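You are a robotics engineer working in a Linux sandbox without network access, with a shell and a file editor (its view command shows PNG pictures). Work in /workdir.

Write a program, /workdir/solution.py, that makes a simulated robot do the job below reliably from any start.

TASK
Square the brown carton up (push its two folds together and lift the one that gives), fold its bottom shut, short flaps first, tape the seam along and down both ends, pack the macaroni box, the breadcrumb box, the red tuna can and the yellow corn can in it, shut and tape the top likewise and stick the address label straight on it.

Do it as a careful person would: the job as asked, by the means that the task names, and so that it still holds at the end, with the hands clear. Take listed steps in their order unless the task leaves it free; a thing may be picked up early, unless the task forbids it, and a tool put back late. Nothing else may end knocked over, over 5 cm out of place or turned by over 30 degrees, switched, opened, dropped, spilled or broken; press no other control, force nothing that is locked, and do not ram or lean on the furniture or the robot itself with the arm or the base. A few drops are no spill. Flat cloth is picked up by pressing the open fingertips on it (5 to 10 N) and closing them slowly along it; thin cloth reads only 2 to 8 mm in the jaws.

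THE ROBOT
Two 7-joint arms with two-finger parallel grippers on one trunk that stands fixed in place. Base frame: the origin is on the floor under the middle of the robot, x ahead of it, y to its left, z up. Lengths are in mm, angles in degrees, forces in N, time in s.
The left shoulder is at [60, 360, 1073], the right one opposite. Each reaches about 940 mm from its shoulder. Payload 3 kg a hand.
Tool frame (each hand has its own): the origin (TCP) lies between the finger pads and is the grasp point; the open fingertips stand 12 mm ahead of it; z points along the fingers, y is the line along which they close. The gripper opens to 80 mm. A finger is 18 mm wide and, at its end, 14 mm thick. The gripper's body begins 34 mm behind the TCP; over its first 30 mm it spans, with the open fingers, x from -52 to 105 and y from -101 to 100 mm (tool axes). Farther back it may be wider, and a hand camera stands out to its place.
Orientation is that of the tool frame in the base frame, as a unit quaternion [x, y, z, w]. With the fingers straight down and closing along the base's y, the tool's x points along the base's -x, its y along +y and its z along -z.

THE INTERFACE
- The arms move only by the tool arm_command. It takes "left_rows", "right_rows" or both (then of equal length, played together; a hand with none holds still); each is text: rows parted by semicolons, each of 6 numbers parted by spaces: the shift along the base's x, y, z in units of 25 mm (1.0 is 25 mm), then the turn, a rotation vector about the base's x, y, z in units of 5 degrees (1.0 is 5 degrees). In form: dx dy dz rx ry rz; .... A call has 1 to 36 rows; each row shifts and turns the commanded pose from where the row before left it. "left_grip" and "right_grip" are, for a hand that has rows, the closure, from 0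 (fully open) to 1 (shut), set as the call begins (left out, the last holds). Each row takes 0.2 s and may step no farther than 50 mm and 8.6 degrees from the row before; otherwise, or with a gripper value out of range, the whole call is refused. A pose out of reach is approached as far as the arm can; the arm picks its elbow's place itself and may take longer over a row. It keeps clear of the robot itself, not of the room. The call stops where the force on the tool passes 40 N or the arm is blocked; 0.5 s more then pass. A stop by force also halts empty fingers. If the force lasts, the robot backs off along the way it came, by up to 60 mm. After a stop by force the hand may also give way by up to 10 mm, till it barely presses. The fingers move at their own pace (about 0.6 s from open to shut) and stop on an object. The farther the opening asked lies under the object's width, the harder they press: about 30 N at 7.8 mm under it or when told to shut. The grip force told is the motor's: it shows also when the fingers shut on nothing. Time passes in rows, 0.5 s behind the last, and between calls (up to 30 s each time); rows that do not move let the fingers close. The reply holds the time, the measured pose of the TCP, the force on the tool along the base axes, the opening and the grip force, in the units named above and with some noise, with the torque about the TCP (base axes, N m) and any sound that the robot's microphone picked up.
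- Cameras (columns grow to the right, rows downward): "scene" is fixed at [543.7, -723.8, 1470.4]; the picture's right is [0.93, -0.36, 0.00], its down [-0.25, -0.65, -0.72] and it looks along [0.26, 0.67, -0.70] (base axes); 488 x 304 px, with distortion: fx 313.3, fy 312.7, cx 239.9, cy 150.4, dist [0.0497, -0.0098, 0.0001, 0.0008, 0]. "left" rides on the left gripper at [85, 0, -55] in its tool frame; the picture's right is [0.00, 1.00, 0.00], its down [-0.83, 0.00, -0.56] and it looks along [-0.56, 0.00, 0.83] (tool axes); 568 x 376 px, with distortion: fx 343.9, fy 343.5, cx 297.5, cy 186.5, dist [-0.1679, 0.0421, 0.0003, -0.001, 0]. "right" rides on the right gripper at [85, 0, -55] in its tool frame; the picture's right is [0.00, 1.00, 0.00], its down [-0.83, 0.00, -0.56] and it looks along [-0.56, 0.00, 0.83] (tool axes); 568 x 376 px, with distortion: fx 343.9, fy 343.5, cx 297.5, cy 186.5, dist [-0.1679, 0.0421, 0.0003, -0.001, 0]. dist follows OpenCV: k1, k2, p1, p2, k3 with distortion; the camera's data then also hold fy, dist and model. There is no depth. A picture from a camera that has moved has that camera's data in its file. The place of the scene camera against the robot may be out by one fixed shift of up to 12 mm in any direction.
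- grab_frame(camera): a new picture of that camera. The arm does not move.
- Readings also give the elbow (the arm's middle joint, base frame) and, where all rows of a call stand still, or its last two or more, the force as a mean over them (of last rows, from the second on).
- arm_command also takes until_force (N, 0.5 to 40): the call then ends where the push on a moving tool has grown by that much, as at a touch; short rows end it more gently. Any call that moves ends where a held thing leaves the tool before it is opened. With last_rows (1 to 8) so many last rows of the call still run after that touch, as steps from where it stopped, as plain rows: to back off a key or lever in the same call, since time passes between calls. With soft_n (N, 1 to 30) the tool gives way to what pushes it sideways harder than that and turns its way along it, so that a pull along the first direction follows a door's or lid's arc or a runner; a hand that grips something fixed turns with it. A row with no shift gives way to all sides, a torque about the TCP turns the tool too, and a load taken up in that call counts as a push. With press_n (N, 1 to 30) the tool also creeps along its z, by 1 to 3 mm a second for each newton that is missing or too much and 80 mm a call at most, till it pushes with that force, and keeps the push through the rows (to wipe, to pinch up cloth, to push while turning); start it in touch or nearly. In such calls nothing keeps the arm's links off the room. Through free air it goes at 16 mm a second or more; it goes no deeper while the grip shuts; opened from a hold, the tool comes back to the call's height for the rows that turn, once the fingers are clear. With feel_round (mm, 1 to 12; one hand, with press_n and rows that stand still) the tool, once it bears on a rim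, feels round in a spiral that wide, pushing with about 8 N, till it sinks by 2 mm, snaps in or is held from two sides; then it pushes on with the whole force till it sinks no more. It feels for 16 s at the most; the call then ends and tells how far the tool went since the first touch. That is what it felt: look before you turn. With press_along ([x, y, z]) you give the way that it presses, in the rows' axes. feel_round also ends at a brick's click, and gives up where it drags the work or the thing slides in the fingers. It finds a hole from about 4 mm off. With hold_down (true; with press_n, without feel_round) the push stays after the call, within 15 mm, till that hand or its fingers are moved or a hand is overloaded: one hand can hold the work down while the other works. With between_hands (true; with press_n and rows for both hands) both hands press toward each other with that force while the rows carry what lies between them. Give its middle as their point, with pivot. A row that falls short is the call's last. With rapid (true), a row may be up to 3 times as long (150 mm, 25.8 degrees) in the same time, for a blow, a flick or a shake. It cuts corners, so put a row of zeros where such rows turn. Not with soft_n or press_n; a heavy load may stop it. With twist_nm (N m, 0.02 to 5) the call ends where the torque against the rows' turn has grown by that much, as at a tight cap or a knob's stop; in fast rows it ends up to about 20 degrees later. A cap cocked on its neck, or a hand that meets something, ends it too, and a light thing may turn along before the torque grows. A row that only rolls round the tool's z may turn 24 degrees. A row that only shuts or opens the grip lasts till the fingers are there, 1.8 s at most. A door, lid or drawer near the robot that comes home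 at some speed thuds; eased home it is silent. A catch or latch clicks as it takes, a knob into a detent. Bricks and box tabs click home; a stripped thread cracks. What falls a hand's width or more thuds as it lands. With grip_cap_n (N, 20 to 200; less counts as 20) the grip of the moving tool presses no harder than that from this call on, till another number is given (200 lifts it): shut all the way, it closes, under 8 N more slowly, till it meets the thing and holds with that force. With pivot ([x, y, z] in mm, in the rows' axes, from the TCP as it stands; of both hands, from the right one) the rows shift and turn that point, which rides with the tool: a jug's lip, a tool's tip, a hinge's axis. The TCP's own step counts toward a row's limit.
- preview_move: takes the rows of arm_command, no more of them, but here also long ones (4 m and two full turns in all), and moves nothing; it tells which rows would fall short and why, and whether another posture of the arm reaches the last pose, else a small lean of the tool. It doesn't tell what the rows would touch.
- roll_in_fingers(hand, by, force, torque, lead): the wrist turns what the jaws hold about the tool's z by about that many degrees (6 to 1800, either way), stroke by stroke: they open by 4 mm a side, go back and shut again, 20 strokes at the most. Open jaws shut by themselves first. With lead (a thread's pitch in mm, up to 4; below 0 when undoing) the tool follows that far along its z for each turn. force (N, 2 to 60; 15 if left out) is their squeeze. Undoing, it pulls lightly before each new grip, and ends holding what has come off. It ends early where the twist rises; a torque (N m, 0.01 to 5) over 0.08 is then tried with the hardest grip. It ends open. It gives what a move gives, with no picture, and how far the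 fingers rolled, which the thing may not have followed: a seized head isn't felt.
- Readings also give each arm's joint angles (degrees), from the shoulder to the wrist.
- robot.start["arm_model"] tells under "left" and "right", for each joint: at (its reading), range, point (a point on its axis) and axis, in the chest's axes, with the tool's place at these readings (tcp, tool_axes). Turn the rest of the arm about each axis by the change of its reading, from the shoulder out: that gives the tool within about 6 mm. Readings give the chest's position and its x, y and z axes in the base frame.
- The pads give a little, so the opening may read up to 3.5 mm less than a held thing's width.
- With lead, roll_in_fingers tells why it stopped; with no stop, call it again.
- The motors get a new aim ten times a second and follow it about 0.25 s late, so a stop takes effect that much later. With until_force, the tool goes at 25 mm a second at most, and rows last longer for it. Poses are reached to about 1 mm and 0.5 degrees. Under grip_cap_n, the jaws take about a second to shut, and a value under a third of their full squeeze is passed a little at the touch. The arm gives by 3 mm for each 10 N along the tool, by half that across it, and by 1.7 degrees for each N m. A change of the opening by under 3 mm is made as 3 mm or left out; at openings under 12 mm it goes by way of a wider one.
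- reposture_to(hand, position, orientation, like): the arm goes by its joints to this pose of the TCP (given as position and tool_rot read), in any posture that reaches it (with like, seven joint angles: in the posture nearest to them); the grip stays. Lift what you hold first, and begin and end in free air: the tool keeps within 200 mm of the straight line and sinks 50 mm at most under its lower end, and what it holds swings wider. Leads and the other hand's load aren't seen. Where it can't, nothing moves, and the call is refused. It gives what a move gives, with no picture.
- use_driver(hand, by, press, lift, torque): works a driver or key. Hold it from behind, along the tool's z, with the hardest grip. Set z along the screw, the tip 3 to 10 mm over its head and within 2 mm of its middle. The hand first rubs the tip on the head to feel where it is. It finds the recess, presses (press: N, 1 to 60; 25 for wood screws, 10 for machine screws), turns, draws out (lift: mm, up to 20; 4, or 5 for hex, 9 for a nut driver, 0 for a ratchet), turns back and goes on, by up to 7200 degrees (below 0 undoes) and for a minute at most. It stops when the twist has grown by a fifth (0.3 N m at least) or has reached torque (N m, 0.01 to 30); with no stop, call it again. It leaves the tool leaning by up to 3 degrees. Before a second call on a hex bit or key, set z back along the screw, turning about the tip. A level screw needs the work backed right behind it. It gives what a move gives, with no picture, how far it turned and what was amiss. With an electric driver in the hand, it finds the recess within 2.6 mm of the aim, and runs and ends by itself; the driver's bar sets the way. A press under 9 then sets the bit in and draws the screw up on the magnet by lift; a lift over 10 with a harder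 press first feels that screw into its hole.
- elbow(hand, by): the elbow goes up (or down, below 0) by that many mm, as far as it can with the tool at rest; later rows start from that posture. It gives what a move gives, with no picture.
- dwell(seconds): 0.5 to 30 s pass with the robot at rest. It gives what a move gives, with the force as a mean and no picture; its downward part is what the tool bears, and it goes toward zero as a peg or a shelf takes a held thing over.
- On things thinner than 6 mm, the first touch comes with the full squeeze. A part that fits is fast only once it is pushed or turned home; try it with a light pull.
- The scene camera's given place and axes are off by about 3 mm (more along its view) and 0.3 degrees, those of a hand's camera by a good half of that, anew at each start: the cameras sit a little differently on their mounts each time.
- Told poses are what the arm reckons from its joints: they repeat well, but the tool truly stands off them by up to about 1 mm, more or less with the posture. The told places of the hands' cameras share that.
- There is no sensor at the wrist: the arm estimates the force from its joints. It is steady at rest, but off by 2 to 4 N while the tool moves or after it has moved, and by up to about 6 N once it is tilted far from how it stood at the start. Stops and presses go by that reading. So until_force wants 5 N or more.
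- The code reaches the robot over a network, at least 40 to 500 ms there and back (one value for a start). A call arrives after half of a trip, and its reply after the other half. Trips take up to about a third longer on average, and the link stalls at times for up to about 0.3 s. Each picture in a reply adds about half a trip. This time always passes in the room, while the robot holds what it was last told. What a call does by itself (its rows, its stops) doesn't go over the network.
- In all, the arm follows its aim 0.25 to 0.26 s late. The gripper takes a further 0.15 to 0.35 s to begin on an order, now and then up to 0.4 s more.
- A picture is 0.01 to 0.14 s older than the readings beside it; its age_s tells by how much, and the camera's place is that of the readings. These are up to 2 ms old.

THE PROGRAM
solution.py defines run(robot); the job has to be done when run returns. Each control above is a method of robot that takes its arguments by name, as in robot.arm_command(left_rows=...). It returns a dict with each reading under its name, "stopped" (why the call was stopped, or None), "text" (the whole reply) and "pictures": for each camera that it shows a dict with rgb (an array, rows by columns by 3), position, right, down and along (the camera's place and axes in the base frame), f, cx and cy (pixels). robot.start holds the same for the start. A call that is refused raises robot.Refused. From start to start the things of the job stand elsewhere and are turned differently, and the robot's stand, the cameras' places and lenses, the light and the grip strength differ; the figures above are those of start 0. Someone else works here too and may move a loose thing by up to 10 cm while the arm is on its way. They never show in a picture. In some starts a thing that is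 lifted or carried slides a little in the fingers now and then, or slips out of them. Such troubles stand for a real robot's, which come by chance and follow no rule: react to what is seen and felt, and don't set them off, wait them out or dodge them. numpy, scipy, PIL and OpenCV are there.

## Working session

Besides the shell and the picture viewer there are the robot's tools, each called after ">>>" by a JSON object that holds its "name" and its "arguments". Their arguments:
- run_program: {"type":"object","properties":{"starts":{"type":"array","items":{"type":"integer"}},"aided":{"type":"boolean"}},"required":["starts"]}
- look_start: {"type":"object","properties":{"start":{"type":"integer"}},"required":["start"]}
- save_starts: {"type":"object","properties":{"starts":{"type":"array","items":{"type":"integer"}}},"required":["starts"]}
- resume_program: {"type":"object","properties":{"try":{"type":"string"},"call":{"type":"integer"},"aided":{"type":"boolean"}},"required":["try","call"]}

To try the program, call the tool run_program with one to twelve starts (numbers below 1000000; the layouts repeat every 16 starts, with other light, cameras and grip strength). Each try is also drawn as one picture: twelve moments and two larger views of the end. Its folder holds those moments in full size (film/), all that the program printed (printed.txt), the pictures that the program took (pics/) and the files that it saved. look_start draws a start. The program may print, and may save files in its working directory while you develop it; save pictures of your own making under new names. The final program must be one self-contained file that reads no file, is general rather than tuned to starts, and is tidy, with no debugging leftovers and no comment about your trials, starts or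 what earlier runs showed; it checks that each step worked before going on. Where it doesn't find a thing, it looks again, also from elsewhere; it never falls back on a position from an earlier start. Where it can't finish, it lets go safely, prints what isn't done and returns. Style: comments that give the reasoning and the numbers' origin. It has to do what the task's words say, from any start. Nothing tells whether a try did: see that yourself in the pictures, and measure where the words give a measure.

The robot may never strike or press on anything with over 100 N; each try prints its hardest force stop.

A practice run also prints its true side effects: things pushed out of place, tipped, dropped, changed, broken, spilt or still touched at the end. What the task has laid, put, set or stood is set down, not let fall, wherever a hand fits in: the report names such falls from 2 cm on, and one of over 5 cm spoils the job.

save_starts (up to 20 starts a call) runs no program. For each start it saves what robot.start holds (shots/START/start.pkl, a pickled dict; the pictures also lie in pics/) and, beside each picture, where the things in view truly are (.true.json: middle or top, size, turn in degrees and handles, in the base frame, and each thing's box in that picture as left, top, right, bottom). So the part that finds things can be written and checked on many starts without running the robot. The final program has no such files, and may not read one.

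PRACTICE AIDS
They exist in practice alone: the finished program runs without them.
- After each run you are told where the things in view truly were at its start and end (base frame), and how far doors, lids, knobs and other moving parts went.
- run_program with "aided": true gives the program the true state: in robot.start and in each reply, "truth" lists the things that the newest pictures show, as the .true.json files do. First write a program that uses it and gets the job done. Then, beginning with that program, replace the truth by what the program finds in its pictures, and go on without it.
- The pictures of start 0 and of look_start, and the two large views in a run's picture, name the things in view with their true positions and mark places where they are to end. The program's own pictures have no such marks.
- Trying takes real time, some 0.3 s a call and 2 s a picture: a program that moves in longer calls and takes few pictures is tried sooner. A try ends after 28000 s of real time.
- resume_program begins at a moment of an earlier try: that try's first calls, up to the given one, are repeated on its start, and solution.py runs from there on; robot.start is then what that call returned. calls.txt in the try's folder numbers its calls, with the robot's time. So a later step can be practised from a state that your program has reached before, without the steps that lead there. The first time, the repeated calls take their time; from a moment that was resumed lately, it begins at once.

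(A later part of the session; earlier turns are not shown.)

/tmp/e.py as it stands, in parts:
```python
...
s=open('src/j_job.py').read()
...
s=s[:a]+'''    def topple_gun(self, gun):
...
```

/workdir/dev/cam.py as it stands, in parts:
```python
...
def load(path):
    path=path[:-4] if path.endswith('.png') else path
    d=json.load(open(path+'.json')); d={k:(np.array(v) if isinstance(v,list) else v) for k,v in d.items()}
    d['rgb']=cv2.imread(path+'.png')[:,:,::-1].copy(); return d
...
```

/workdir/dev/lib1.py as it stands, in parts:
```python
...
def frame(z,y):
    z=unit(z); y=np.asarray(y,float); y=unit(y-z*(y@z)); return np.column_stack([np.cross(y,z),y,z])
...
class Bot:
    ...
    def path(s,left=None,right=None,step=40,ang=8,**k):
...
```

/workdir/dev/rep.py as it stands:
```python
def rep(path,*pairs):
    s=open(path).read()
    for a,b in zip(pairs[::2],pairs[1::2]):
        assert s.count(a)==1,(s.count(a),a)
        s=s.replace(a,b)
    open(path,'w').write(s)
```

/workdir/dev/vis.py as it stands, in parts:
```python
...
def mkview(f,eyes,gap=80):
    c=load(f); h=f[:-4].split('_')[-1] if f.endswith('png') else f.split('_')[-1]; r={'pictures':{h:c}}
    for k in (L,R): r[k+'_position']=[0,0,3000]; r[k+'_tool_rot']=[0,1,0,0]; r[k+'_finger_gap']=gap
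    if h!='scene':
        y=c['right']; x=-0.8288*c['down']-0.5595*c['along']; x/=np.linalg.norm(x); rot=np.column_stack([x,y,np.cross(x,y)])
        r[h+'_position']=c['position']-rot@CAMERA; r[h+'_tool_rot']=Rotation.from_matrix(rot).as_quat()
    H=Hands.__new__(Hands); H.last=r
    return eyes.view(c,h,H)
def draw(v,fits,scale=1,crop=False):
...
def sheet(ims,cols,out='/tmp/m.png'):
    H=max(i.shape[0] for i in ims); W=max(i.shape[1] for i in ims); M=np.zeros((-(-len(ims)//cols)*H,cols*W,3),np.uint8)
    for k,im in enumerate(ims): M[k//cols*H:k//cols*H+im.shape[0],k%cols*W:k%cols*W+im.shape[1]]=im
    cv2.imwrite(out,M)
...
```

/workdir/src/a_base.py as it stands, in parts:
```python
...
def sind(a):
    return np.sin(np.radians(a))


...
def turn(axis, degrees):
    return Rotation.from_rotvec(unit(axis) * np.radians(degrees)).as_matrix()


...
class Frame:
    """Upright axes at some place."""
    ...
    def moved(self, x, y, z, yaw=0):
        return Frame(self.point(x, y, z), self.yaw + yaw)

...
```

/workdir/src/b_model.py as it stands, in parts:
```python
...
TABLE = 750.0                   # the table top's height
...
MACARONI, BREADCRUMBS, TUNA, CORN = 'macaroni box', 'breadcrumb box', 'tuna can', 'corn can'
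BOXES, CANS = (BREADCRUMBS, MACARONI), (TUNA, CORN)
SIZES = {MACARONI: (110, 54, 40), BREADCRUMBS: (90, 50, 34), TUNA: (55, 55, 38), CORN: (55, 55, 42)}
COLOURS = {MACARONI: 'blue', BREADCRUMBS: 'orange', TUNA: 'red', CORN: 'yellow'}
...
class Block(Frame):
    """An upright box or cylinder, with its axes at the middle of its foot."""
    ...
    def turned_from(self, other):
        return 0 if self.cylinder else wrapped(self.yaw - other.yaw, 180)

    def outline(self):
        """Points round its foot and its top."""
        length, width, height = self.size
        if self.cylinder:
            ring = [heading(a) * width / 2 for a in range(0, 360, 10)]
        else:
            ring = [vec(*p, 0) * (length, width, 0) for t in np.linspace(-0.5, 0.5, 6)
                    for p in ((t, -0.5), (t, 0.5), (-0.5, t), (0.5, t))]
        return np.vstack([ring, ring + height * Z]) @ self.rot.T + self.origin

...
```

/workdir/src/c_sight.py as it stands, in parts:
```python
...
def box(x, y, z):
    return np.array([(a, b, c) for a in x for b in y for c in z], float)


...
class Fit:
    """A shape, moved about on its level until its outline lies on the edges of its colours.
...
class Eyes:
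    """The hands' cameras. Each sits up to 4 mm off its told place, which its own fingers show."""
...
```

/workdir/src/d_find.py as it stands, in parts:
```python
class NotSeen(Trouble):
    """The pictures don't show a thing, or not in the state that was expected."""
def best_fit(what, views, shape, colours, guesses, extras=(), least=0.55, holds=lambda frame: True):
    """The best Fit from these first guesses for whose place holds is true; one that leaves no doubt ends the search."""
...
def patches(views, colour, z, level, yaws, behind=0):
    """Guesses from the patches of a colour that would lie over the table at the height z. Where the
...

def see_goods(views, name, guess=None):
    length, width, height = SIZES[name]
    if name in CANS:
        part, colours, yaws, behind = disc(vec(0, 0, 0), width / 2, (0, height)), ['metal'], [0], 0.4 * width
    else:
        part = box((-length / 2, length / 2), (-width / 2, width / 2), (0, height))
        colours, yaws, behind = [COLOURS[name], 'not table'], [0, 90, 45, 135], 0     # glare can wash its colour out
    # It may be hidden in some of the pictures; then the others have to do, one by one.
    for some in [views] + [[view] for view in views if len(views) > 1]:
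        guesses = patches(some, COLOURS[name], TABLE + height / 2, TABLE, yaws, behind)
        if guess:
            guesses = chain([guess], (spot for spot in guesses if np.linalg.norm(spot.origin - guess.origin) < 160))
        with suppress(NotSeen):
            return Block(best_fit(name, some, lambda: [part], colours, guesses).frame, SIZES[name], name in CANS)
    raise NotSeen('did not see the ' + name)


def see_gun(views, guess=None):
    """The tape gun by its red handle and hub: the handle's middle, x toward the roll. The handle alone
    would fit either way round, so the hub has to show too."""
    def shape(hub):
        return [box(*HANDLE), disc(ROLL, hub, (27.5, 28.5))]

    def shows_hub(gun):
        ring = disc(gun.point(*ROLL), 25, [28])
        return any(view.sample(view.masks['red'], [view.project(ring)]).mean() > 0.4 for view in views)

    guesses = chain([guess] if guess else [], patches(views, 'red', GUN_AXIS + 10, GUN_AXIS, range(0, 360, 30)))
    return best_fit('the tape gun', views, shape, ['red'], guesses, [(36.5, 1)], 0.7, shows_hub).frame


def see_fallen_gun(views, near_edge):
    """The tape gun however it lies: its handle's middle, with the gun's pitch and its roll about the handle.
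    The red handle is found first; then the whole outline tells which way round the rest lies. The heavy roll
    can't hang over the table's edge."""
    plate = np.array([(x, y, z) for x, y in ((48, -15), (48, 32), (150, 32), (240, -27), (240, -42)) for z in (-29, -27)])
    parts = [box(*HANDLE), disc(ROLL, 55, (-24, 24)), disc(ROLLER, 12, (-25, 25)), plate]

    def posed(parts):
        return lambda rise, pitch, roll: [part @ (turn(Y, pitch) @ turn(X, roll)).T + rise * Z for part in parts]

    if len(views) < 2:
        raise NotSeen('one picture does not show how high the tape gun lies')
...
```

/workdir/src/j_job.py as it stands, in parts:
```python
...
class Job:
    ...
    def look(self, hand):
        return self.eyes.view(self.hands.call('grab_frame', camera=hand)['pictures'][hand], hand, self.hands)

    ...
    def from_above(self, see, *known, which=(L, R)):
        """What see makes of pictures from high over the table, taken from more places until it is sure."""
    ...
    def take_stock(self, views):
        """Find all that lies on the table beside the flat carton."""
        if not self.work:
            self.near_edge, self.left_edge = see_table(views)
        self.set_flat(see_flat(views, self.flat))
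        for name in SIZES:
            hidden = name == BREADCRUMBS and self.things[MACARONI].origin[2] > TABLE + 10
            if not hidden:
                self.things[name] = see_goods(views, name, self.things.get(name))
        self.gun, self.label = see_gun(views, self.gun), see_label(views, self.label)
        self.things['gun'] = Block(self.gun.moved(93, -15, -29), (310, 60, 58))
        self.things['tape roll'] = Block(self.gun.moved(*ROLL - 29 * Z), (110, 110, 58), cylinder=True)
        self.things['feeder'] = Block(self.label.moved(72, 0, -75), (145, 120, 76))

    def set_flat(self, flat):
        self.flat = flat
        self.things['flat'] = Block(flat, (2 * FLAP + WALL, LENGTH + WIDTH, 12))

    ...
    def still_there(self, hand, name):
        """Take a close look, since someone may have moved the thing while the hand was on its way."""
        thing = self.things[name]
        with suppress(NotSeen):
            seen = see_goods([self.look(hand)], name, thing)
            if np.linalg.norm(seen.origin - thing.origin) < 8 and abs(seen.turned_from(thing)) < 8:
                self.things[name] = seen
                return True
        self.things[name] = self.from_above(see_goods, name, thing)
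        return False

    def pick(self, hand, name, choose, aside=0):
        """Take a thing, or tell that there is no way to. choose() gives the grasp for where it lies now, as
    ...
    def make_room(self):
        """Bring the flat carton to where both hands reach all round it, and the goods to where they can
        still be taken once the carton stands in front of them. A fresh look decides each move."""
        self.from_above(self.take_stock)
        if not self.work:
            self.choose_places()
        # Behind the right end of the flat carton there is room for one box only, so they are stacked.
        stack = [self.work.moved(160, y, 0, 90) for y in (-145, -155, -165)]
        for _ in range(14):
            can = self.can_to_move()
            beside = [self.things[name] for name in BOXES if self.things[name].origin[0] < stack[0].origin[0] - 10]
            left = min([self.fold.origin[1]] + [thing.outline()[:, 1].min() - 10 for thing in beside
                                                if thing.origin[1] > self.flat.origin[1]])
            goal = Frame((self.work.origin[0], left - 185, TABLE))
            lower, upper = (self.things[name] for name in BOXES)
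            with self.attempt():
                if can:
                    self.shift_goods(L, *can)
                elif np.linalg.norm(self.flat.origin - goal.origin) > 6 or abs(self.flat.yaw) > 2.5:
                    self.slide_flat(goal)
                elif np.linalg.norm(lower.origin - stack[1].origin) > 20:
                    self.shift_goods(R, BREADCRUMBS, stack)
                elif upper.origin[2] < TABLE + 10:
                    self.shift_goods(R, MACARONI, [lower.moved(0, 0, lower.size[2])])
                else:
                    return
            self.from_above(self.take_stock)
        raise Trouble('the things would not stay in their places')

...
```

View /tmp/a.png

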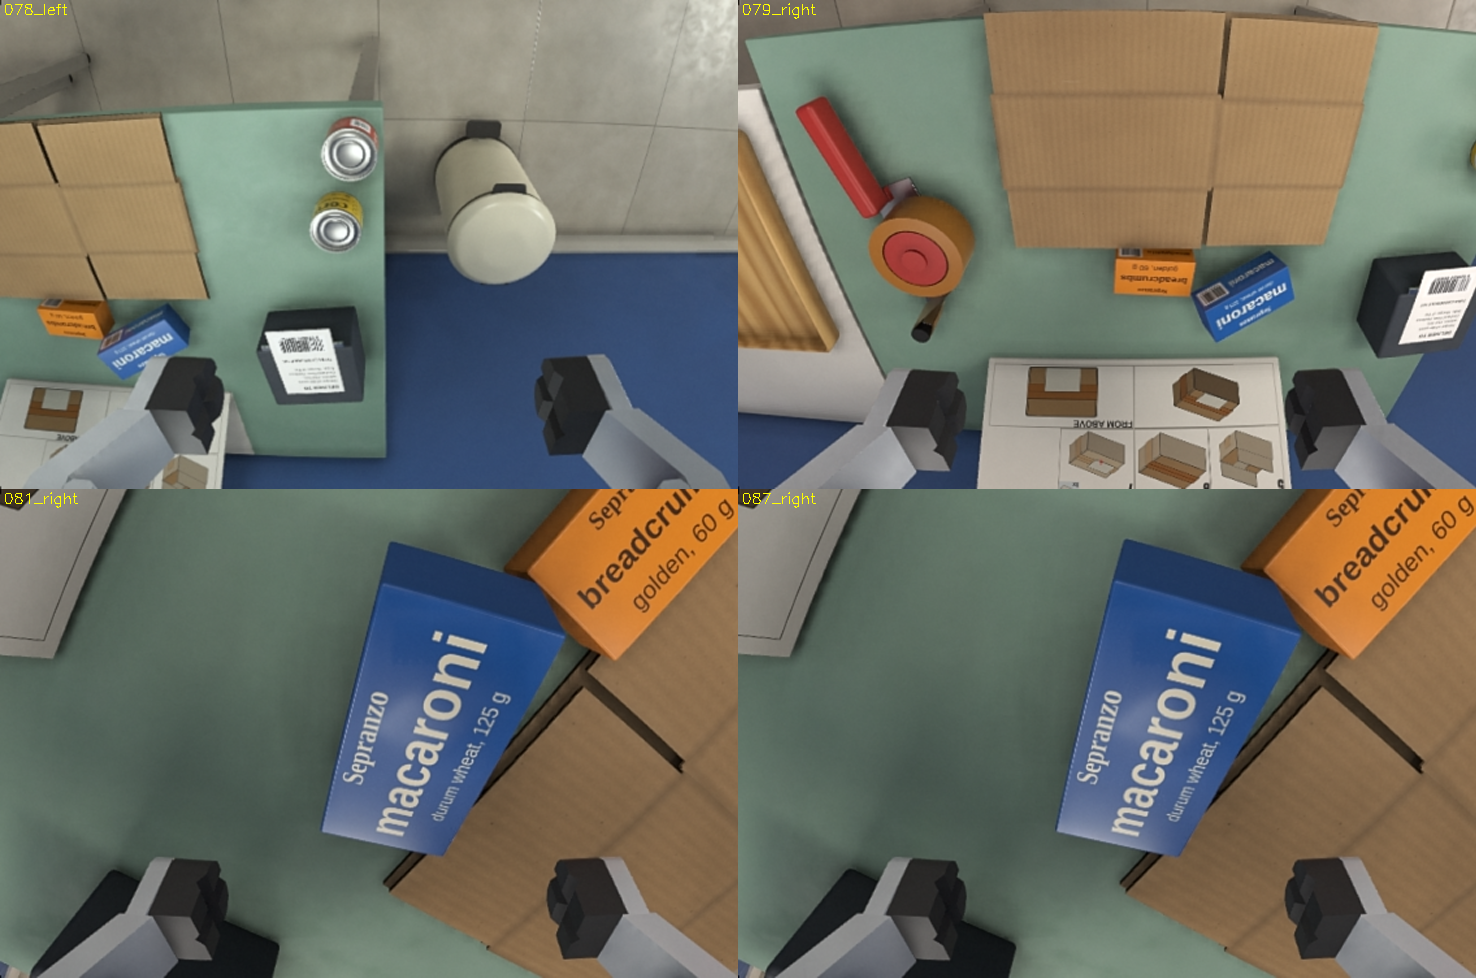

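```bash
cd /workdir; grep -h "SEE goods \(maca\|brea\)" runs/0[6-9]*/log.txt runs/1*/log.txt 2>/dev/null | grep -o "goods [a-z]* \|q[01]\.[0-9]*/[01]\.[0-9]*/[0-9]*\|NOT" | paste - - | awk '{split($3,a,"/"); q=substr(a[1],2); if($3=="NOT") b="NOT"; else b=int(q*20)/20; c[$2" "(a[3]>105?"near":"far")" "b]++} END{for(k in c) print k,c[k]}' | sort | tr '\n' ';'; echo; ls runs/098_start408/pics | head -8; grep -n "SEE" -B3 -A12 dev/b | head -60; ls runs/*/log.txt | cut -d/ -f2 | cut -c1-3 | sort | uniq -c | tail -22 | tr '\n' ';'
```

```text
brea far 0.55 2;brea far 0.65 1;brea far 0.7 1;brea far 0.75 12;brea far 0.8 31;brea far 0.85 49;brea far 0.9 42;brea far 0.95 137;brea far 1 114;brea far NOT 1;brea near 0.8 1;brea near 0.85 6;brea near 0.9 13;brea near 0.95 45;brea near 1 192;maca far 0.55 1;maca far 0.6 1;maca far 0.75 1;maca far 0.8 9;maca far 0.85 18;maca far 0.9 57;maca far 0.95 228;maca far 1 147;maca far NOT 3;maca near 0.55 3;maca near 0.95 14;maca near 1 225;
000_left.json
000_left.png
000_right.json
000_right.png
000_scene.json
000_scene.png
002_left.json
002_left.png
      1 074;      1 075;      1 076;     12 077;      1 078;      1 079;      1 080;      2 082;      1 086;      1 087;      1 088;      1 089;      1 090;      1 091;      1 092;     12 093;      1 096;      1 097;     12 098;      1 099;      1 100;     12 103;
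```

```bash
cd /workdir; python3 - <<'E'
import sys; sys.path.insert(0,'dev')
from rep import rep
rep('src/d_find.py',
'''def see_goods(views, name, guess=None):
    length, width, height = SIZES[name]
''','''def see_goods(views, name, guess=None):
    length, width, height = SIZES[name]
''',
'''    # It may be hidden in some of the pictures; then the others have to do, one by one.
    for some in [views] + [[view] for view in views if len(views) > 1]:
        guesses = patches(some, COLOURS[name], TABLE + height / 2, TABLE, yaws, behind)
        if guess:
            guesses = chain([guess], (spot for spot in guesses if np.linalg.norm(spot.origin - guess.origin) < 160))
        with suppress(NotSeen):
            return Block(best_fit(name, some, lambda: [part], colours, guesses).frame, SIZES[name], name in CANS)
    raise NotSeen('did not see the ' + name)
''','''    # It may be hidden in some of the pictures; then the others have to do, one by one.
    fit = None
    for some in [views] + [[view] for view in views if len(views) > 1]:
        guesses = patches(some, COLOURS[name], TABLE + height / 2, TABLE, yaws, behind)
        if guess:
            guesses = chain([guess], (spot for spot in guesses if np.linalg.norm(spot.origin - guess.origin) < 160))
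        with suppress(NotSeen):
            fit = fit or best_fit(name, some, lambda: [part], colours, guesses)
    # A box that lies flat has edges along more than three quarters of its outline.
    if name in BOXES and not (fit and fit.edged > 0.75):
        with suppress(NotSeen):
            return see_fallen_box(views, name)
    if not fit:
        raise NotSeen('did not see the ' + name)
    return Block(fit.frame, SIZES[name], name in CANS)


def posed(parts):
    """A shape for Fit that is free to rise, pitch and roll."""
    return lambda rise, pitch, roll: [part @ (turn(Y, pitch) @ turn(X, roll)).T + rise * Z for part in parts]


def see_fallen_box(views, name):
    """A box that lies on its side, or leans or lies on something else: the level Block with the same middle."""
    length, width, height = SIZES[name]
    shape = posed([box(*((-size / 2, size / 2) for size in SIZES[name]))])
    fits = [Fit(views, shape, [COLOURS[name]], guess, [(0, 15), (0, 15), (roll, 15)], (40, 24, 12, 6, 4))
            for guess in islice(patches(views, COLOURS[name], TABLE + 50, TABLE + 35, (0, 45, 90, 135)), 8)
            for roll in (0, 90)]
    fit = max(fits, key=lambda fit: fit.edged * fit.filled, default=None)
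    if not fit or fit.edged * fit.filled < 0.8:
        raise NotSeen('did not see how the %s lies' % name)
    size = (length, height, width) if abs(sind(fit.extras[2])) > 0.7 else SIZES[name]
    return Block(fit.frame.moved(0, 0, fit.extras[0] - size[2] / 2), size)
''',
'''    def posed(parts):
        return lambda rise, pitch, roll: [part @ (turn(Y, pitch) @ turn(X, roll)).T + rise * Z for part in parts]

''','')
E
cat > /tmp/t3.py <<'E'
import sys; sys.path.insert(0,'/workdir/dev')
from vis import *
d='runs/103_start615/pics/'; e=Eyes()
for f in ('000_left','000_right','002_left','003_right'): mkview(d+f+'.png',e)
g=Block(Frame((861,-238,750),125),SIZES[MACARONI])
_F=Fit.__init__
def F(s,*a,**k):
    _F(s,*a,**k)
    if len(s.extras) and s.edged*s.filled>.6: print('      ',s.frame.origin,'%.0f'%s.frame.yaw,s.extras,'%.2f %.2f'%(s.edged,s.filled),s.points)
Fit.__init__=F
for fs in (['081_right'],['087_right'],['105_right'],['078_left','079_right'],['079_right']):
    vs=[mkview(d+f+'.png',e) for f in fs]; t=time.time()
    for fn,a in ((see_goods,(g,)),(see_fallen_box,())):
        if fn is see_fallen_box and len(fs)==1 and fs[0]!='079_right': continue
        try: b=fn(vs,MACARONI,*a); print(fs,fn.__name__,b.origin,'%.0f'%b.yaw,b.size,'%.1fs'%(time.time()-t))
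        except NotSeen as x: print(fs,fn.__name__,x)
E
python3 /tmp/t3.py
```

```text
       [ 849.3 -241.6  785. ] 112 [-0.1 18.4  0.9] 1.00 1.00 144.0
       [ 847.9 -241.5  785. ] 112 [-3.8 17.7 70.5] 0.74 0.91 141.0
       [ 842.9 -244.1  785. ] 112 [ -9.7  17.5 -33.8] 0.69 0.93 138.0
       [ 842.9 -244.   785. ] 112 [-9.8 17.6 39.1] 0.70 0.92 137.0
['081_right'] see_goods [ 849.3 -241.6  764.9] 112 (110, 54, 40) 0.3s
       [ 849.3 -241.9  785. ] 112 [-0.5 18.1 -0.2] 1.00 1.00 145.0
       [ 848.1 -241.8  785. ] 111 [-4.  17.6 68.8] 0.75 0.92 142.0
       [ 843.3 -244.2  785. ] 112 [ -8.9  17.5 -36. ] 0.68 0.92 139.0
       [ 843.5 -244.1  785. ] 112 [-10.5  17.4  40.5] 0.67 0.93 139.0
['087_right'] see_goods [ 849.3 -241.9  764.5] 112 (110, 54, 40) 0.3s
       [ 849.3 -242.1  785. ] 111 [-0.4 18.1 -0.1] 1.00 1.00 146.0
       [ 848.2 -241.9  785. ] 111 [-3.8 17.4 68.4] 0.75 0.93 142.0
       [ 843.7 -244.3  785. ] 111 [ -9.5  17.2 -34. ] 0.69 0.93 141.0
       [ 844.  -244.6  785. ] 111 [-10.8  16.7  43.3] 0.68 0.93 140.0
['105_right'] see_goods [ 849.3 -242.1  764.6] 111 (110, 54, 40) 0.3s
['078_left', '079_right'] see_goods [ 862.  -237.7  750. ] 127 (110, 54, 40) 0.0s
       [ 866.2 -224.7  785. ] -7 [-21.5  21.8 -22.7] 0.68 0.97 62.0
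       [ 859.2 -223.1  785. ] -14 [-21.1  31.6  83.7] 0.69 0.92 61.0
       [ 849.5 -242.3  785. ] 114 [ -0.6  15.7 -17.9] 0.90 0.93 84.0
       [ 847.  -242.1  785. ] 122 [ 1.   7.8 82.5] 0.95 1.00 83.0
       [ 851.  -241.4  785. ] 114 [-0.6 16.7  6.7] 0.93 0.94 84.0
       [ 846.5 -242.4  785. ] 121 [ 1.1  7.8 82.3] 0.93 1.00 84.0
['078_left', '079_right'] see_fallen_box [ 847.  -242.1  759. ] 122 (110, 40, 54) 0.3s
['079_right'] see_goods [ 861.7 -235.6  750. ] 129 (110, 54, 40) 0.0s
       [ 828.  -251.3  785. ] -13 [ 29.9  20.9 -32.3] 0.79 0.96 48.0
       [ 849.1 -242.3  785. ] -39 [ 1.6 10.7 62.4] 0.96 0.94 49.0
       [ 750.3 -274.9  785. ] 46 [110.5  46.5   7. ] 0.96 0.98 48.0
       [ 811.1 -252.9  785. ] 80 [ 40.9  39.7 118.9] 0.98 0.98 50.0
       [ 804.1 -255.7  785. ] 72 [45.  53.  28.3] 0.76 0.91 46.0
       [ 849.7 -240.4  785. ] 130 [-2.   0.1 86.4] 1.00 0.94 49.0
       [ 850.9 -241.   785. ] 112 [-1.8 17.6  3.4] 1.00 1.00 51.0
       [ 850.  -240.3  785. ] 130 [-2.3 -0.2 86. ] 1.00 0.94 49.0
['079_right'] see_fallen_box [ 850.9 -241.   763.2] 112 (110, 54, 40) 0.2s
```

```bash
cd /workdir; python3 - <<'E'
import sys; sys.path.insert(0,'dev')
from rep import rep
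rep('src/d_find.py',
'''    # A box that lies flat has edges along more than three quarters of its outline.
    if name in BOXES and not (fit and fit.edged > 0.75):''',
'''    if name in BOXES and not (fit and fit.edged > 0.7):     # lying flat, it fits along 75 % of its outline or more''')
rep('src/b_model.py',
'''    def outline(self):''','''    def matches(self, other):
        """Whether both lie alike, within what the open fingers have to spare."""
        return self.size == other.size and np.linalg.norm(self.origin - other.origin) < 8 and abs(self.turned_from(other)) < 8

    def outline(self):''')
rep('src/j_job.py',
'''        """Take a close look, since someone may have moved the thing while the hand was on its way."""
        thing = self.things[name]
        with suppress(NotSeen):
            seen = see_goods([self.look(hand)], name, thing)
            if np.linalg.norm(seen.origin - thing.origin) < 8 and abs(seen.turned_from(thing)) < 8:
                self.things[name] = seen
                return True
        self.things[name] = self.from_above(see_goods, name, thing)
        return False
''','''        """Take a close look, since someone may have moved the thing while the hand was on its way."""
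        thing, close = self.things[name], None
        with suppress(NotSeen):
            self.things[name] = close = see_goods([self.look(hand)], name, thing)
            if close.matches(thing):
                return True
        # If it hasn't moved, the close look is the better one: from afar a leaning box seems to lie flat.
        far = self.from_above(see_goods, name, thing)
        self.things[name] = close if close and far.matches(thing) else far
        return False
''',
'''            hidden = name == BREADCRUMBS and self.things[MACARONI].origin[2] > TABLE + 10
            if not hidden:
''','''            if not (name == BREADCRUMBS and self.stacked()):
''',
'''    def set_flat(self, flat):''','''    def stacked(self):
        """Whether the macaroni box lies on the breadcrumb box and hides it, not just leans on it."""
        return self.things[MACARONI].origin[2] > TABLE + SIZES[BREADCRUMBS][2] - 6

    def set_flat(self, flat):''',
'''            lower, upper = (self.things[name] for name in BOXES)
''','''            lower = self.things[BREADCRUMBS]
''',
'''                elif upper.origin[2] < TABLE + 10:''','''                elif not self.stacked():''')
E
dev/final; cat dev/x1.py; cat dev/m5.py; cat dev/b; cat dev/stubs.py | head -60
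```

```text
1917 lines, longest 126
import random,sys as _s
INJ={'left':None}
_c2=Hands.call
def _inj(s,name,**k):
    if name=='arm_command' and INJ['left'] is not None and R in s.holds and 'right_rows' in k and 'left_rows' not in k and 'until_force' not in k:
        f=_s._getframe(1); names=[]
        while f: names.append(f.f_code.co_name); f=f.f_back
        if 'gun_to_carton' in names or 'gun_to_home' in names:
            rows=k['right_rows'].split('; ')
            if INJ['left']<len(rows):
                n=INJ['left']; INJ['left']=None
                if n>2: _c2(s,name,right_rows='; '.join(rows[:n-2]))
                _c2(s,name,right_rows='; '.join(rows[max(0,n-2):n+1]),right_grip=0.2)
                r=dict(_c2(s,name,right_rows='0 0 0 0 0 0; 0 0 0 0 0 0',right_grip=1)); r['stopped']='injected'
                log('DROP','carton' if 'gun_to_carton' in names else 'home',n,s.pose(R)[0],'gap',s.gap(R))
                return r
            INJ['left']-=len(rows)
    return _c2(s,name,**k)
Hands.call=_inj
for _n in ('topple_gun','slide_gun','swivel_gun'):
    def _w(j,g,_o=getattr(Job,_n),_n=_n):
        log('ACT',_n); return _o(j,g)
    setattr(Job,_n,_w)
def cycles(job,robot,n,seed):
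    rnd=random.Random(seed); h=job.hands; job.gun_home=None
    for i in range(n):
        INJ['left']=rnd.randrange(4,66); log('CYCLE',i,INJ['left'])
        mark(h,'c%d'%i,(6,_pk.dumps({k:v for k,v in job.__dict__.items() if k!='hands'})))
        try:
            job.carry_gun(job.gun_to_carton)
            h.move(R,job.roller(160,130,80),job.roller(-205,130,70),job.roller(-205,100,70))
            job.gun=None
            job.carry_gun(job.gun_to_home)
            log('OK',i,'dropped' if INJ['left'] is None else 'no drop')
        except Exception as e:
            import traceback; log(traceback.format_exc()[-500:]); log('BAD',i,e); print('BAD',i,e)
            for c in (R,'scene'): robot.grab_frame(camera=c)
            return
def run(robot):
    job=play(robot,5)
    job.check_carton(90, 90, [R], sides=(90, 75, 45))
    job.hands.move(L, from_side(job.carton, L, -10, 130, 85, 22), step=20); job.hands.travel({L:job.park(L)},job.safe_height())
    cycles(job,robot,5,int(abs(robot.start['right_position'][0]*1000+robot.start['left_position'][1]*77)))
def run(robot): play(robot)
#!/usr/bin/env python3
"""b exp.py [run mark]: build solution.py from src/*.py (not z_main) + hooks + experiment"""
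import sys,glob,pickle
s=''.join(open(f).read()+'\n\n' for f in sorted(glob.glob('/workdir/src/[a-y]*.py')))+open('/workdir/dev/hooks.py').read()+open('/workdir/dev/stubs.py').read()
if len(sys.argv)>2:
    d=glob.glob("/workdir/runs/%03d_start%s"%(int(sys.argv[2].split("_")[0]),(sys.argv[2].split("_")+["*"])[1]))[0]; ck=open(d+'/ck_%s.pkl'%sys.argv[3],'rb').read()
    s+='\n_CK=%r\n_MARK=%r\n'%(ck,sys.argv[3])
    for l in open(d+'/log.txt'):
        if l.startswith('MARK '+sys.argv[3]+' '): print(d.split('/')[-1],l.strip())
else: s+='\n_CK=None\n_MARK=None\n'
s+=open('/workdir/dev/'+sys.argv[1]).read()
compile(s,'solution.py','exec'); open('/workdir/solution.py','w').write(s)

# ---- logging of sight against truth
TRUTH={}
def _tr(s):
    TRUTH.clear()
    for t in s.last.get('truth',[]): TRUTH[t['name']]=t
_look=Job.look
def _lk(j,cam):
    v=_look(j,cam)
    for t in j.hands.shot.get('truth',[]): TRUTH[t['name']]=dict(t,n=j.hands.n)
    TRUTH['n']={'n':j.hands.n}
    truth(j.hands,'carton',' box',' can','gun','label')
    return v
Job.look=_lk
TN={MACARONI:'macaroni box',BREADCRUMBS:'breadcrumb box',TUNA:'red tuna can',CORN:'yellow corn can'}
def _t(n):
    t=TRUTH.get(n); return t if t and t['n']>=TRUTH['n']['n']-1 else None
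def t_flat(views,guess=None):
    t=_t('brown carton'); return t and Frame((t['centre'][0],t['centre'][1],TABLE),t['yaw']+90).moved(0,-75,0)
def t_goods(views,name,guess=None):
    t=_t(TN[name]); return t and Frame(vec(*t['centre'])-Z*SIZES[name][2]/2,t['yaw'])
def t_gun(views,guess=None):
    t=_t('red tape gun'); return t and Frame(t['handles'][0],t['yaw'])
def t_label(views,guess=None):
    t=_t('address label'); return t and Frame(t['centre'],t['yaw']+90).moved(-57,0,0)
def t_carton(views,guess,*a):
    t,b=_t('brown carton'),_t('brown carton back wall')
    return t and b and Frame((vec(*t['centre'])+b['centre'])/2*(1,1,0)+guess.origin*Z,t['yaw'])
t_tube=t_carton
_LAST=[None]; _bf=best_fit
def best_fit(*a,**k):
    _LAST[0]=_bf(*a,**k); return _LAST[0]
def _wrap(n):
    o=globals()['see_'+n]
    def w(views,*a):
        tag='SEE %s %s'%(n,a[0][:4] if n=='goods' else '')
        try: f=o(views,*a)
        except NotSeen as e: log(tag,'NOT',e); raise
        t=globals()['t_'+n](views,*a); l=_LAST[0]
        log(tag,f.origin,'y%.1f'%f.yaw,l.extras if len(l.extras) else '','q%.2f/%.2f/%d'%(l.edged,l.filled,l.points),'ERR %s %.1f'%(f.origin-t.origin,0 if getattr(f,'cylinder',0) else wrapped(f.yaw-t.yaw,180)) if t else '')
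        return f
    globals()['see_'+n]=w
for _n in ('flat','goods','gun','label','carton','tube'): _wrap(_n)

def play(robot,until=None):
    import sys,types
    m=sys.modules['jobmod']=types.ModuleType('jobmod')
    for k in (Frame,Block,Eyes): k.__module__='jobmod'; setattr(m,k.__name__,k)
    job=Job(robot); first=0
    if _CK:
        first,state=restore(job.hands); job.__dict__.update(_pk.loads(state))
    for i,(name,step) in enumerate(job.steps()):
        if i<first: continue
        log('STEP',i,name)
        try: step()
        except Exception as e:
            import traceback; log(traceback.format_exc()[-1200:]); print('FAILED',name,e)
            for c in (L,R,'scene'): robot.grab_frame(camera=c)
            break
        mark(job.hands,'s%d'%(i+1),(i+1,_pk.dumps({k:v for k,v in job.__dict__.items() if k!='hands'})))
```

```bash
cd /workdir; python3 - <<'E'
import sys; sys.path.insert(0,'dev')
from rep import rep
rep('src/b_model.py',
'''        return self.size == other.size and np.linalg.norm(self.origin - other.origin) < 8 and abs(self.turned_from(other)) < 8
''','''        return (self.size == other.size and np.linalg.norm(self.origin - other.origin) < 8 and
                abs(self.turned_from(other)) < 8)
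''')
E
tail -12 dev/stubs.py; sed -n 58,63p runs/103_start615/calls.txt | cut -c1-150; grep -n "^#6[01] " runs/103_start615/log.txt | cut -c1-120; echo 'def run(robot): play(robot,2)' > dev/x2.py; dev/b x2.py
```

```text
def flap_steps(view,carton):
    def light(end, angle, radius):
        out, up = on_flap(angle, radius)
        points = np.array([carton.point(end * (LENGTH / 2 + out), y, up - CARD) for y in range(-50, 51, 10)])
        return np.log(view.sample(view.rgb.mean(2), [view.project(points)])[0] + 10)
    return [' '.join('%.2f'%np.median(light(end, angle, FLAP - 5) - light(end, angle, FLAP + 6)) for angle in range(55, 91, 5)) for end in (1, -1)]
_ssf=shows_short_flaps_down
def shows_short_flaps_down(view,carton):
    r=_ssf(view,carton); log('SEE flaps',r,flap_steps(view,carton)); return r
_ai=area_inside
def area_inside(view,carton,*a):
    r=_ai(view,carton,*a); log('SEE inside',a[0],r,'flaps',_ssf(view,carton),flap_steps(view,carton)); return r
58 103.3 s arm_command
59 104.9 s arm_command
60 106.6 s arm_command
61 110.3 s arm_command
62 110.4 s grab_frame
63 110.5 s grab_frame
121:#60 t107 r shift_goo:1087 e69.5/4.2 834.4 -302.6 899.4 F 1.3 0.9 1.0 T -0.27 0.18 -0.08 g0.0 q 32 55 -41 74 41 54 71
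122:#61 t110 l from_abov:915 e0.6/0.3 500.5 90.3 1129.9 F -1.3 2.3 1.1 T -0.25 -0.20 0.28 g79.4 q 18 -7 12 118 1 68 29 
123:#61 t110 r from_abov:915 e0.4/0.4 589.8 -379.7 1130.0 F 0.4 0.1 0.7 T -0.09 -0.01 0.01 g79.8 q 47 -7 -46 115 -6 69 2
```

>>> {"name": "resume_program", "arguments": {"try": "103_start615", "call": 60, "aided": true}}

```text
start 615: the program ran to its end; ended at 230 s after 52 calls; force stops 0; side effects: none; picture: runs/104_start615/film.png
truly, at the start (base frame, mm): brown carton middle [735.0, -298.0, 752.0], turned -92.0 degrees; macaroni box middle [924.0, -173.0, 770.0], turned -70.0 degrees; brown carton inside top [690.0, -297.0, 828.0], turned -92.0 degrees; breadcrumb box middle [925.0, -389.0, 767.0], turned 1.0 degrees; red tuna can middle [634.0, -107.0, 769.0], turned 131.0 degrees; yellow corn can middle [668.0, 37.0, 771.0], turned -89.0 degrees; address label middle [839.0, -8.0, 825.0], turned -85.0 degrees; brown carton back bottom flap middle [641.0, -445.0, 761.0], turned to 0.0 degrees (shut 90.0, open 0.0); brown carton right bottom flap middle [644.0, -480.0, 754.0], turned to -0.0 degrees (shut 90.0, open 0.0); brown carton front bottom flap middle [646.0, -295.0, 752.0], turned to 0.0 degrees (shut 90.0, open 0.0); brown carton back wall middle [730.0, -448.0, 761.0], turned to 178.0 degrees (shut 90.0, open 0.0); brown carton left bottom flap middle [651.0, -260.0, 758.0], turned to 0.0 degrees (shut 90.0, open 0.0); brown carton left wall middle [736.0, -263.0, 758.0], turned to 2.0 degrees (shut 90.0, open 0.0); brown carton back top flap middle [819.0, -451.0, 761.0], turned to 0.0 degrees (shut 90.0, open 0.0); red tape gun middle [751.0, -632.0, 779.0], turned 17.0 degrees; brown carton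 front top flap middle [824.0, -301.0, 752.0], turned to 0.0 degrees (shut 90.0, open 0.0)
truly, at the end (base frame, mm): brown carton middle [761.0, -251.0, 752.0], turned -90.0 degrees; macaroni box middle [915.0, -250.0, 770.0], turned -90.0 degrees; brown carton inside top [716.0, -251.0, 828.0], turned -90.0 degrees; breadcrumb box middle [938.0, -378.0, 767.0], turned -90.0 degrees; red tuna can middle [584.0, 55.0, 769.0], turned 130.0 degrees; yellow corn can middle [668.0, 37.0, 771.0], turned -89.0 degrees; address label middle [839.0, -8.0, 825.0], turned -85.0 degrees; brown carton back top flap middle [851.0, -400.0, 761.0], turned to 0.0 degrees (shut 90.0, open 0.0); brown carton back wall middle [762.0, -401.0, 761.0], turned to 178.0 degrees (shut 90.0, open 0.0); brown carton front top flap middle [849.0, -250.0, 752.0], turned to 0.0 degrees (shut 90.0, open 0.0); leaflet middle [1094.0, -370.0, 883.0], turned -90.0 degrees; brown carton left top flap middle [845.0, -215.0, 758.0], turned to 0.0 degrees (shut 90.0, open 0.0); brown carton left wall middle [760.0, -216.0, 758.0], turned to 2.0 degrees (shut 90.0, open 0.0); brown carton back bottom flap middle [673.0, -402.0, 761.0], turned to 0.0 degrees (shut 90.0, open 0.0); brown carton front bottom flap middle [672.0, -252.0, 752.0], turned to 0.1 degrees (shut 90.0, open 0.0); brown carton left bottom flap middle [675.0, -217.0, 758.0], turned to 0.0 degrees (shut 90.0, open 0.0)
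truly, parts that move: brown carton back bottom flap turns from 90 (shut) to 0 (open) degrees: 0 at the start, 0 to 0 on the way, 0 at the end; brown carton right bottom flap turns from 90 (shut) to 0 (open) degrees: -0 at the start, -0 to -0 on the way, -0 at the end; brown carton front bottom flap turns from 90 (shut) to 0 (open) degrees: 0 at the start, 0 to 0.1 on the way, 0.1 at the end; brown carton back wall turns from 90 (shut) to 0 (open) degrees: 178 at the start, 178 to 178 on the way, 178 at the end; brown carton left bottom flap turns from 90 (shut) to 0 (open) degrees: 0 at the start, 0 to 0 on the way, 0 at the end; brown carton left wall turns from 90 (shut) to 0 (open) degrees: 2 at the start, 2 to 2 on the way, 2 at the end; brown carton back top flap turns from 90 (shut) to 0 (open) degrees: 0 at the start, 0 to 0 on the way, 0 at the end; brown carton front top flap turns from 90 (shut) to 0 (open) degrees: 0 at the start, 0 to 0 on the way, 0 at the end
FAILED make room for the carton found no way to move the breadcrumb box
```

```bash
cd /workdir; grep -v "TRUTH\|pic \| l " runs/104_start615/log.txt | cut -c1-125 | head -50; ls runs/104_start615/pics | grep png | head -8; grep -n "SEE flat\|SEE goods" runs/103_start615/log.txt | head -8 | cut -c1-120
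```

```text
STEP 0 make room for the carton
#1 t110 r from_abov:942 e0.2/0.2 590.1 -379.9 1130.1 F 0.3 -0.1 1.1 T -0.02 -0.05 0.02 g79.8 q 46 -7 -46 115 -5 69 2 
SEE flat  [ 670.7 -327.   750. ] y-0.7  q0.95/1.00/520 ERR [ 1. -1.  0.] 0.3
SEE goods maca [ 862.5 -238.3  750. ] y125.4  q0.82/0.97/77 ERR [ 12.5   3.7 -16. ] 14.4
SEE goods brea [ 827.1 -349.6  750. ] y86.8  q0.76/1.00/84 ERR [ 3.1 -0.6  0. ] 0.8
SEE goods tuna [584.5  54.3 750. ] y7.4  q0.94/1.00/54 ERR [ 0.5 -0.7  0. ] 0.0
SEE goods corn [667.4  35.8 750. ] y3.9  q0.94/0.96/50 ERR [-0.6 -1.2  0. ] 0.0
SEE gun  [ 668.2 -672.8  779. ] y16.7 [37.7] q0.86/0.99/112 
SEE label  [782.5 -12.7 825. ] y5.4  q0.96/1.00/93 ERR [0.3 0.3 0. ] 0.4
#4 t113 r travel_al:1011 e1.1/0.2 614.0 -326.9 1016.9 F -1.4 1.5 1.7 T -0.38 -0.17 0.10 g79.8 q 49 13 -49 113 11 67 -4 
SEE flat  [ 669.4 -326.6  750. ] y-0.3  q0.94/1.00/356 ERR [-0.2 -0.6  0. ] 0.7
#6 t115 r slide_fla:1263 e1.5/0.4 670.5 -326.7 793.0 F -1.7 1.6 1.1 T -0.37 -0.17 0.06 g79.8 q 35 41 -32 110 35 38 -19 
#7 t117 r slide_fla:1264 e12.8/0.3 669.6 -326.4 774.8 F 0.0 -0.2 0.9 T -0.04 -0.19 0.04 g80.0 q 34 43 -30 110 36 36 -19 stopp
#8 t121 r slide_fla:1267 e5.6/0.5 758.5 -491.9 775.0 F -1.1 5.0 9.4 T -0.42 0.19 0.06 g79.2 q 12 56 -29 83 33 47 -28 
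#9 t122 r slide_fla:1269 e1.0/0.4 756.6 -494.1 800.1 F 0.3 1.6 1.0 T -0.53 0.03 -0.25 g79.8 q 14 54 -31 85 34 50 -29 
#10 t125 r from_abov:942 e0.4/0.4 589.8 -380.0 1130.4 F 0.8 -0.1 0.8 T -0.08 -0.09 -0.18 g79.8 q 43 -7 -44 116 -5 69 2 
SEE flat  [ 759.1 -490.4  750. ] y1.1  q0.86/1.00/440 ERR [0.7 0.6 0. ] 0.1
SEE goods maca [ 908.6 -250.4  750. ] y91.3  q0.88/1.00/67 ERR [-1.4  1.6  0. ] 0.3
SEE goods brea [ 910.2 -353.   750. ] y90.7  q0.79/1.00/70 ERR [0.2 1.  0. ] -0.3
SEE goods tuna [584.5  54.3 750. ] y12.8  q0.96/1.00/54 ERR [ 0.5 -0.7  0. ] 0.0
SEE goods corn [667.5  35.7 750. ] y6.0  q0.96/0.96/50 ERR [-0.5 -1.3  0. ] 0.0
SEE gun  [ 644.7 -759.1  779. ] y3.7 [37.3] q0.96/1.00/101 
SEE label  [782.3 -12.6 825. ] y5.5  q0.95/1.00/93 ERR [0.1 0.4 0. ] 0.5
#13 t128 r travel_al:1011 e0.8/0.4 703.0 -489.2 1017.4 F -1.7 0.4 0.2 T -0.08 -0.34 -0.06 g79.8 q 23 34 -44 86 21 78 -24 
SEE flat  [ 757.3 -491.   750. ] y1.2  q0.84/1.00/366 ERR [-1. -0.  0.] 0.2
#15 t130 r slide_fla:1263 e0.7/0.2 757.9 -491.0 792.3 F 0.4 1.2 1.4 T -0.32 0.11 -0.19 g79.8 q 14 55 -32 84 35 50 -30 
#16 t132 r slide_fla:1264 e13.0/0.3 756.8 -491.5 775.0 F -1.3 0.3 0.5 T -0.12 -0.24 0.09 g79.8 q 14 57 -31 83 35 49 -30 stopp
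#17 t135 r slide_fla:1267 e5.4/0.6 759.6 -326.2 775.0 F -3.7 -2.4 9.0 T -0.19 -0.28 -0.02 g79.6 q 27 55 -30 86 34 47 -16 
#18 t136 r slide_fla:1269 e1.4/0.3 758.6 -325.5 800.0 F -0.1 0.6 -0.7 T -0.16 -0.06 0.01 g79.8 q 28 52 -31 88 33 48 -15 
#19 t139 r from_abov:942 e1.2/0.2 591.1 -379.5 1130.0 F -0.5 1.3 -1.0 T -0.24 0.14 0.17 g79.8 q 49 -7 -49 115 -6 69 2 
SEE flat  [ 761.4 -326.5  750. ] y0.5  q0.94/1.00/459 ERR [ 0.4 -0.5  0. ] 0.5
SEE goods maca [ 915.9 -248.3  750. ] y91.5  q0.73/1.00/62 ERR [0.9 1.7 0. ] 1.5
SEE goods brea [ 916.1 -351.1  754.6] y143.5  q0.69/1.00/67 ERR [3.1 0.9 4.6] 53.5
SEE goods tuna [584.7  54.1 750. ] y12.8  q0.96/1.00/54 ERR [ 0.7 -0.9  0. ] 0.0
SEE goods corn [667.7  36.2 750. ] y14.3  q0.96/0.98/49 ERR [-0.3 -0.8  0. ] 0.0
SEE gun  [ 644.4 -759.4  779. ] y3.6 [37.2] q0.96/1.00/102 
SEE label  [782.3 -12.7 825. ] y5.5  q0.95/1.00/94 ERR [0.1 0.2 0. ] 0.5
#22 t148 r travel_al:1011 e1.6/0.4 826.0 -329.5 867.1 F 3.4 0.2 -1.2 T -0.11 0.01 -0.05 g79.8 q 5 46 -1 101 10 -12 -187 
SEE goods brea NOT did not see the breadcrumb box
#24 t154 r from_abov:942 e1.3/0.4 591.2 -379.5 1129.9 F 2.0 1.2 -0.6 T -0.28 0.13 0.08 g79.8 q 51 -7 -51 115 -6 69 2 
SEE goods brea [ 921.2 -349.1  750. ] y97.4  q0.71/0.99/70 ERR [8.2 2.9 0. ] 7.4
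#27 t167 r travel_al:1011 e2.0/0.2 862.0 -351.2 862.4 F 1.3 -0.5 -3.3 T 0.00 0.14 -0.16 g79.8 q 1 51 1 91 11 -8 -191 
SEE goods brea NOT did not see the breadcrumb box
#29 t173 r from_abov:942 e1.0/0.4 590.8 -379.8 1130.5 F 0.9 0.7 -1.1 T -0.24 0.08 0.00 g79.8 q 40 -6 -41 115 -4 69 1 
SEE goods brea [ 917.7 -351.2  752.2] y142.3  q0.69/1.00/67 ERR [4.7 0.8 2.2] 52.3
#32 t183 r travel_al:1011 e1.6/0.3 845.3 -338.5 864.9 F 1.8 -0.4 -1.1 T -0.08 0.20 -0.04 g79.8 q 3 48 0 96 7 -10 -185 
SEE goods brea NOT did not see the breadcrumb box
#34 t189 r from_abov:942 e1.0/0.4 590.9 -379.7 1130.3 F 0.3 1.4 -0.5 T -0.10 0.06 -0.04 g79.8 q 45 -7 -45 115 -5 69 2 
SEE goods brea [ 916.  -351.4  754.1] y142.9  q0.65/1.00/69 ERR [3.  0.6 4.1] 52.9
#37 t198 r travel_al:1011 e1.4/0.2 826.5 -326.6 866.2 F 2.5 0.7 0.0 T -0.02 0.25 -0.17 g79.8 q 5 46 -2 101 6 -12 -182 
079_left.png
080_right.png
082_right.png
090_left.png
091_right.png
093_right.png
101_left.png
102_right.png
8:SEE flat  [ 732.9 -373.7  750. ] y-1.9  q0.95/1.00/478 ERR [ 0.5 -0.8  0. ] 0.1
9:SEE goods maca [ 922.7 -172.1  750. ] y109.6  q0.96/1.00/53 ERR [-1.3  0.9  0. ] -0.4
10:SEE goods brea [ 926.5 -387.6  750. ] y0.8  q0.89/1.00/71 ERR [1.5 1.4 0. ] -0.2
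11:SEE goods tuna [ 633.1 -107.6  750. ] y-9.8  q1.00/1.00/99 ERR [-0.9 -0.6  0. ] 0.0
12:SEE goods corn [667.7  36.7 750. ] y2.8  q0.98/0.98/49 ERR [-0.3 -0.3  0. ] 0.0
19:SEE goods tuna [ 632.8 -107.   750. ] y-33.3  q1.00/1.00/86 ERR [-1.2  0.   0. ] 0.0
34:SEE flat  [ 732.8 -373.8  750. ] y-1.9  q0.95/1.00/477 ERR [ 0.5 -0.8  0. ] 0.1
35:SEE goods maca [ 922.8 -172.1  750. ] y109.9  q0.92/1.00/53 ERR [-1.2  0.9  0. ] -0.1
```

View /workdir/runs/104_start615/film.png

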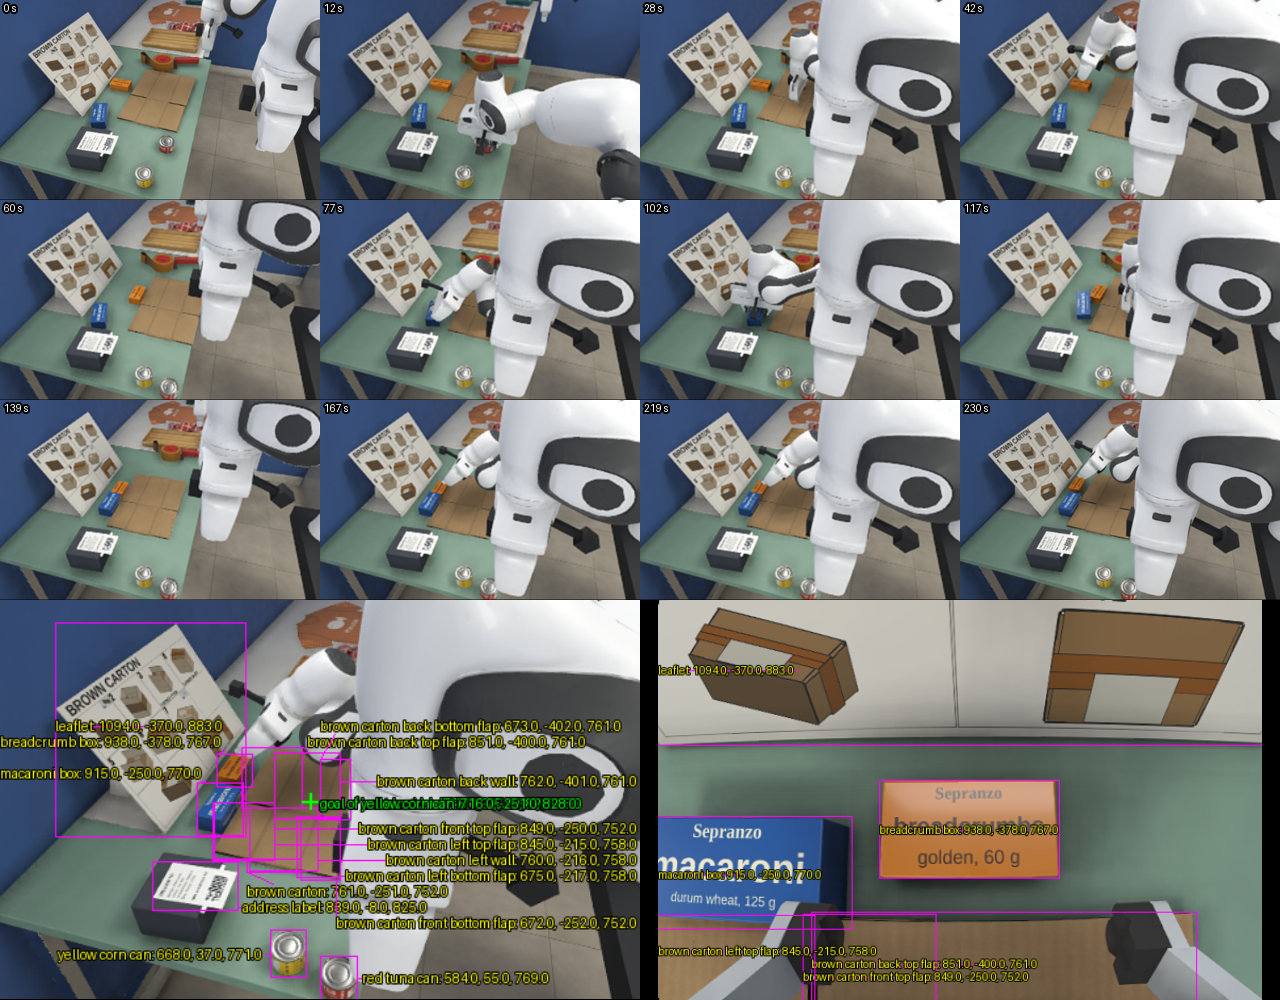

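```bash
cd /workdir; ls runs/104_start615/pics | grep png | tr '\n' ' '; cat > /tmp/t4.py <<'E'
import sys; sys.path.insert(0,'/workdir/dev')
from vis import *
d='runs/104_start615/pics/'; e=Eyes()
fs=sorted(glob.glob(d+'*t.png'))
for f in fs[:3]: mkview(f,e)
near=[f for f in fs if load(f)['position'][2]<1020 and 'right' in f]; print(near)
ims=[]
for f in near[:3]:
    v=mkview(f,e)
    part=box((-45,45),(-25,25),(0,34))
    fit=Fit([v],lambda:[part],['orange','not table'],Frame((913,-352,750),90)); print(fit.frame.origin,fit.frame.yaw,fit.edged,fit.filled,fit.points)
    ims+=[draw(v,[fit]),np.dstack([np.uint8(v.masks['orange'])*255,np.uint8(v.masks['not table'])*120,np.uint8(v.masks['orange'])*255])]
    for g in (Frame((916,-351,754.6),143),Frame((921,-349,750),97)):
        try: b=see_goods([v],BREADCRUMBS,Block(g,SIZES[BREADCRUMBS])); print('  ',b.origin,b.yaw)
        except NotSeen as x: print('  ',x)
sheet(ims,2)
E
python3 /tmp/t4.py
```

```text
079_left.png 080_right.png 082_right.png 090_left.png 091_right.png 093_right.png 101_left.png 102_right.png 105_right.png 107_left.png 108_right.png 111_right.png 113_left.png 114_right.png 117_right.png 119_left.png 120_right.png 123_right.png 125_left.png 126_right.png 129_right.png 135_right.png 136_left.png 137_right.png 138_scene.png ['runs/104_start615/pics/105_right.png', 'runs/104_start615/pics/111_right.png', 'runs/104_start615/pics/117_right.png', 'runs/104_start615/pics/123_right.png', 'runs/104_start615/pics/129_right.png', 'runs/104_start615/pics/135_right.png', 'runs/104_start615/pics/137_right.png']
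[ 912.5 -351.4  750. ] 90.47653480170125 0.4857142857142857 1.0 105.0
   did not see the breadcrumb box
   did not see the breadcrumb box
[ 912.7 -351.8  750. ] 90.6406445579246 0.49074074074074076 1.0 108.0
   did not see the breadcrumb box
   did not see the breadcrumb box
[ 912.6 -351.6  750. ] 90.56167234545377 0.48598130841121495 1.0 107.0
   did not see the breadcrumb box
   did not see the breadcrumb box
```

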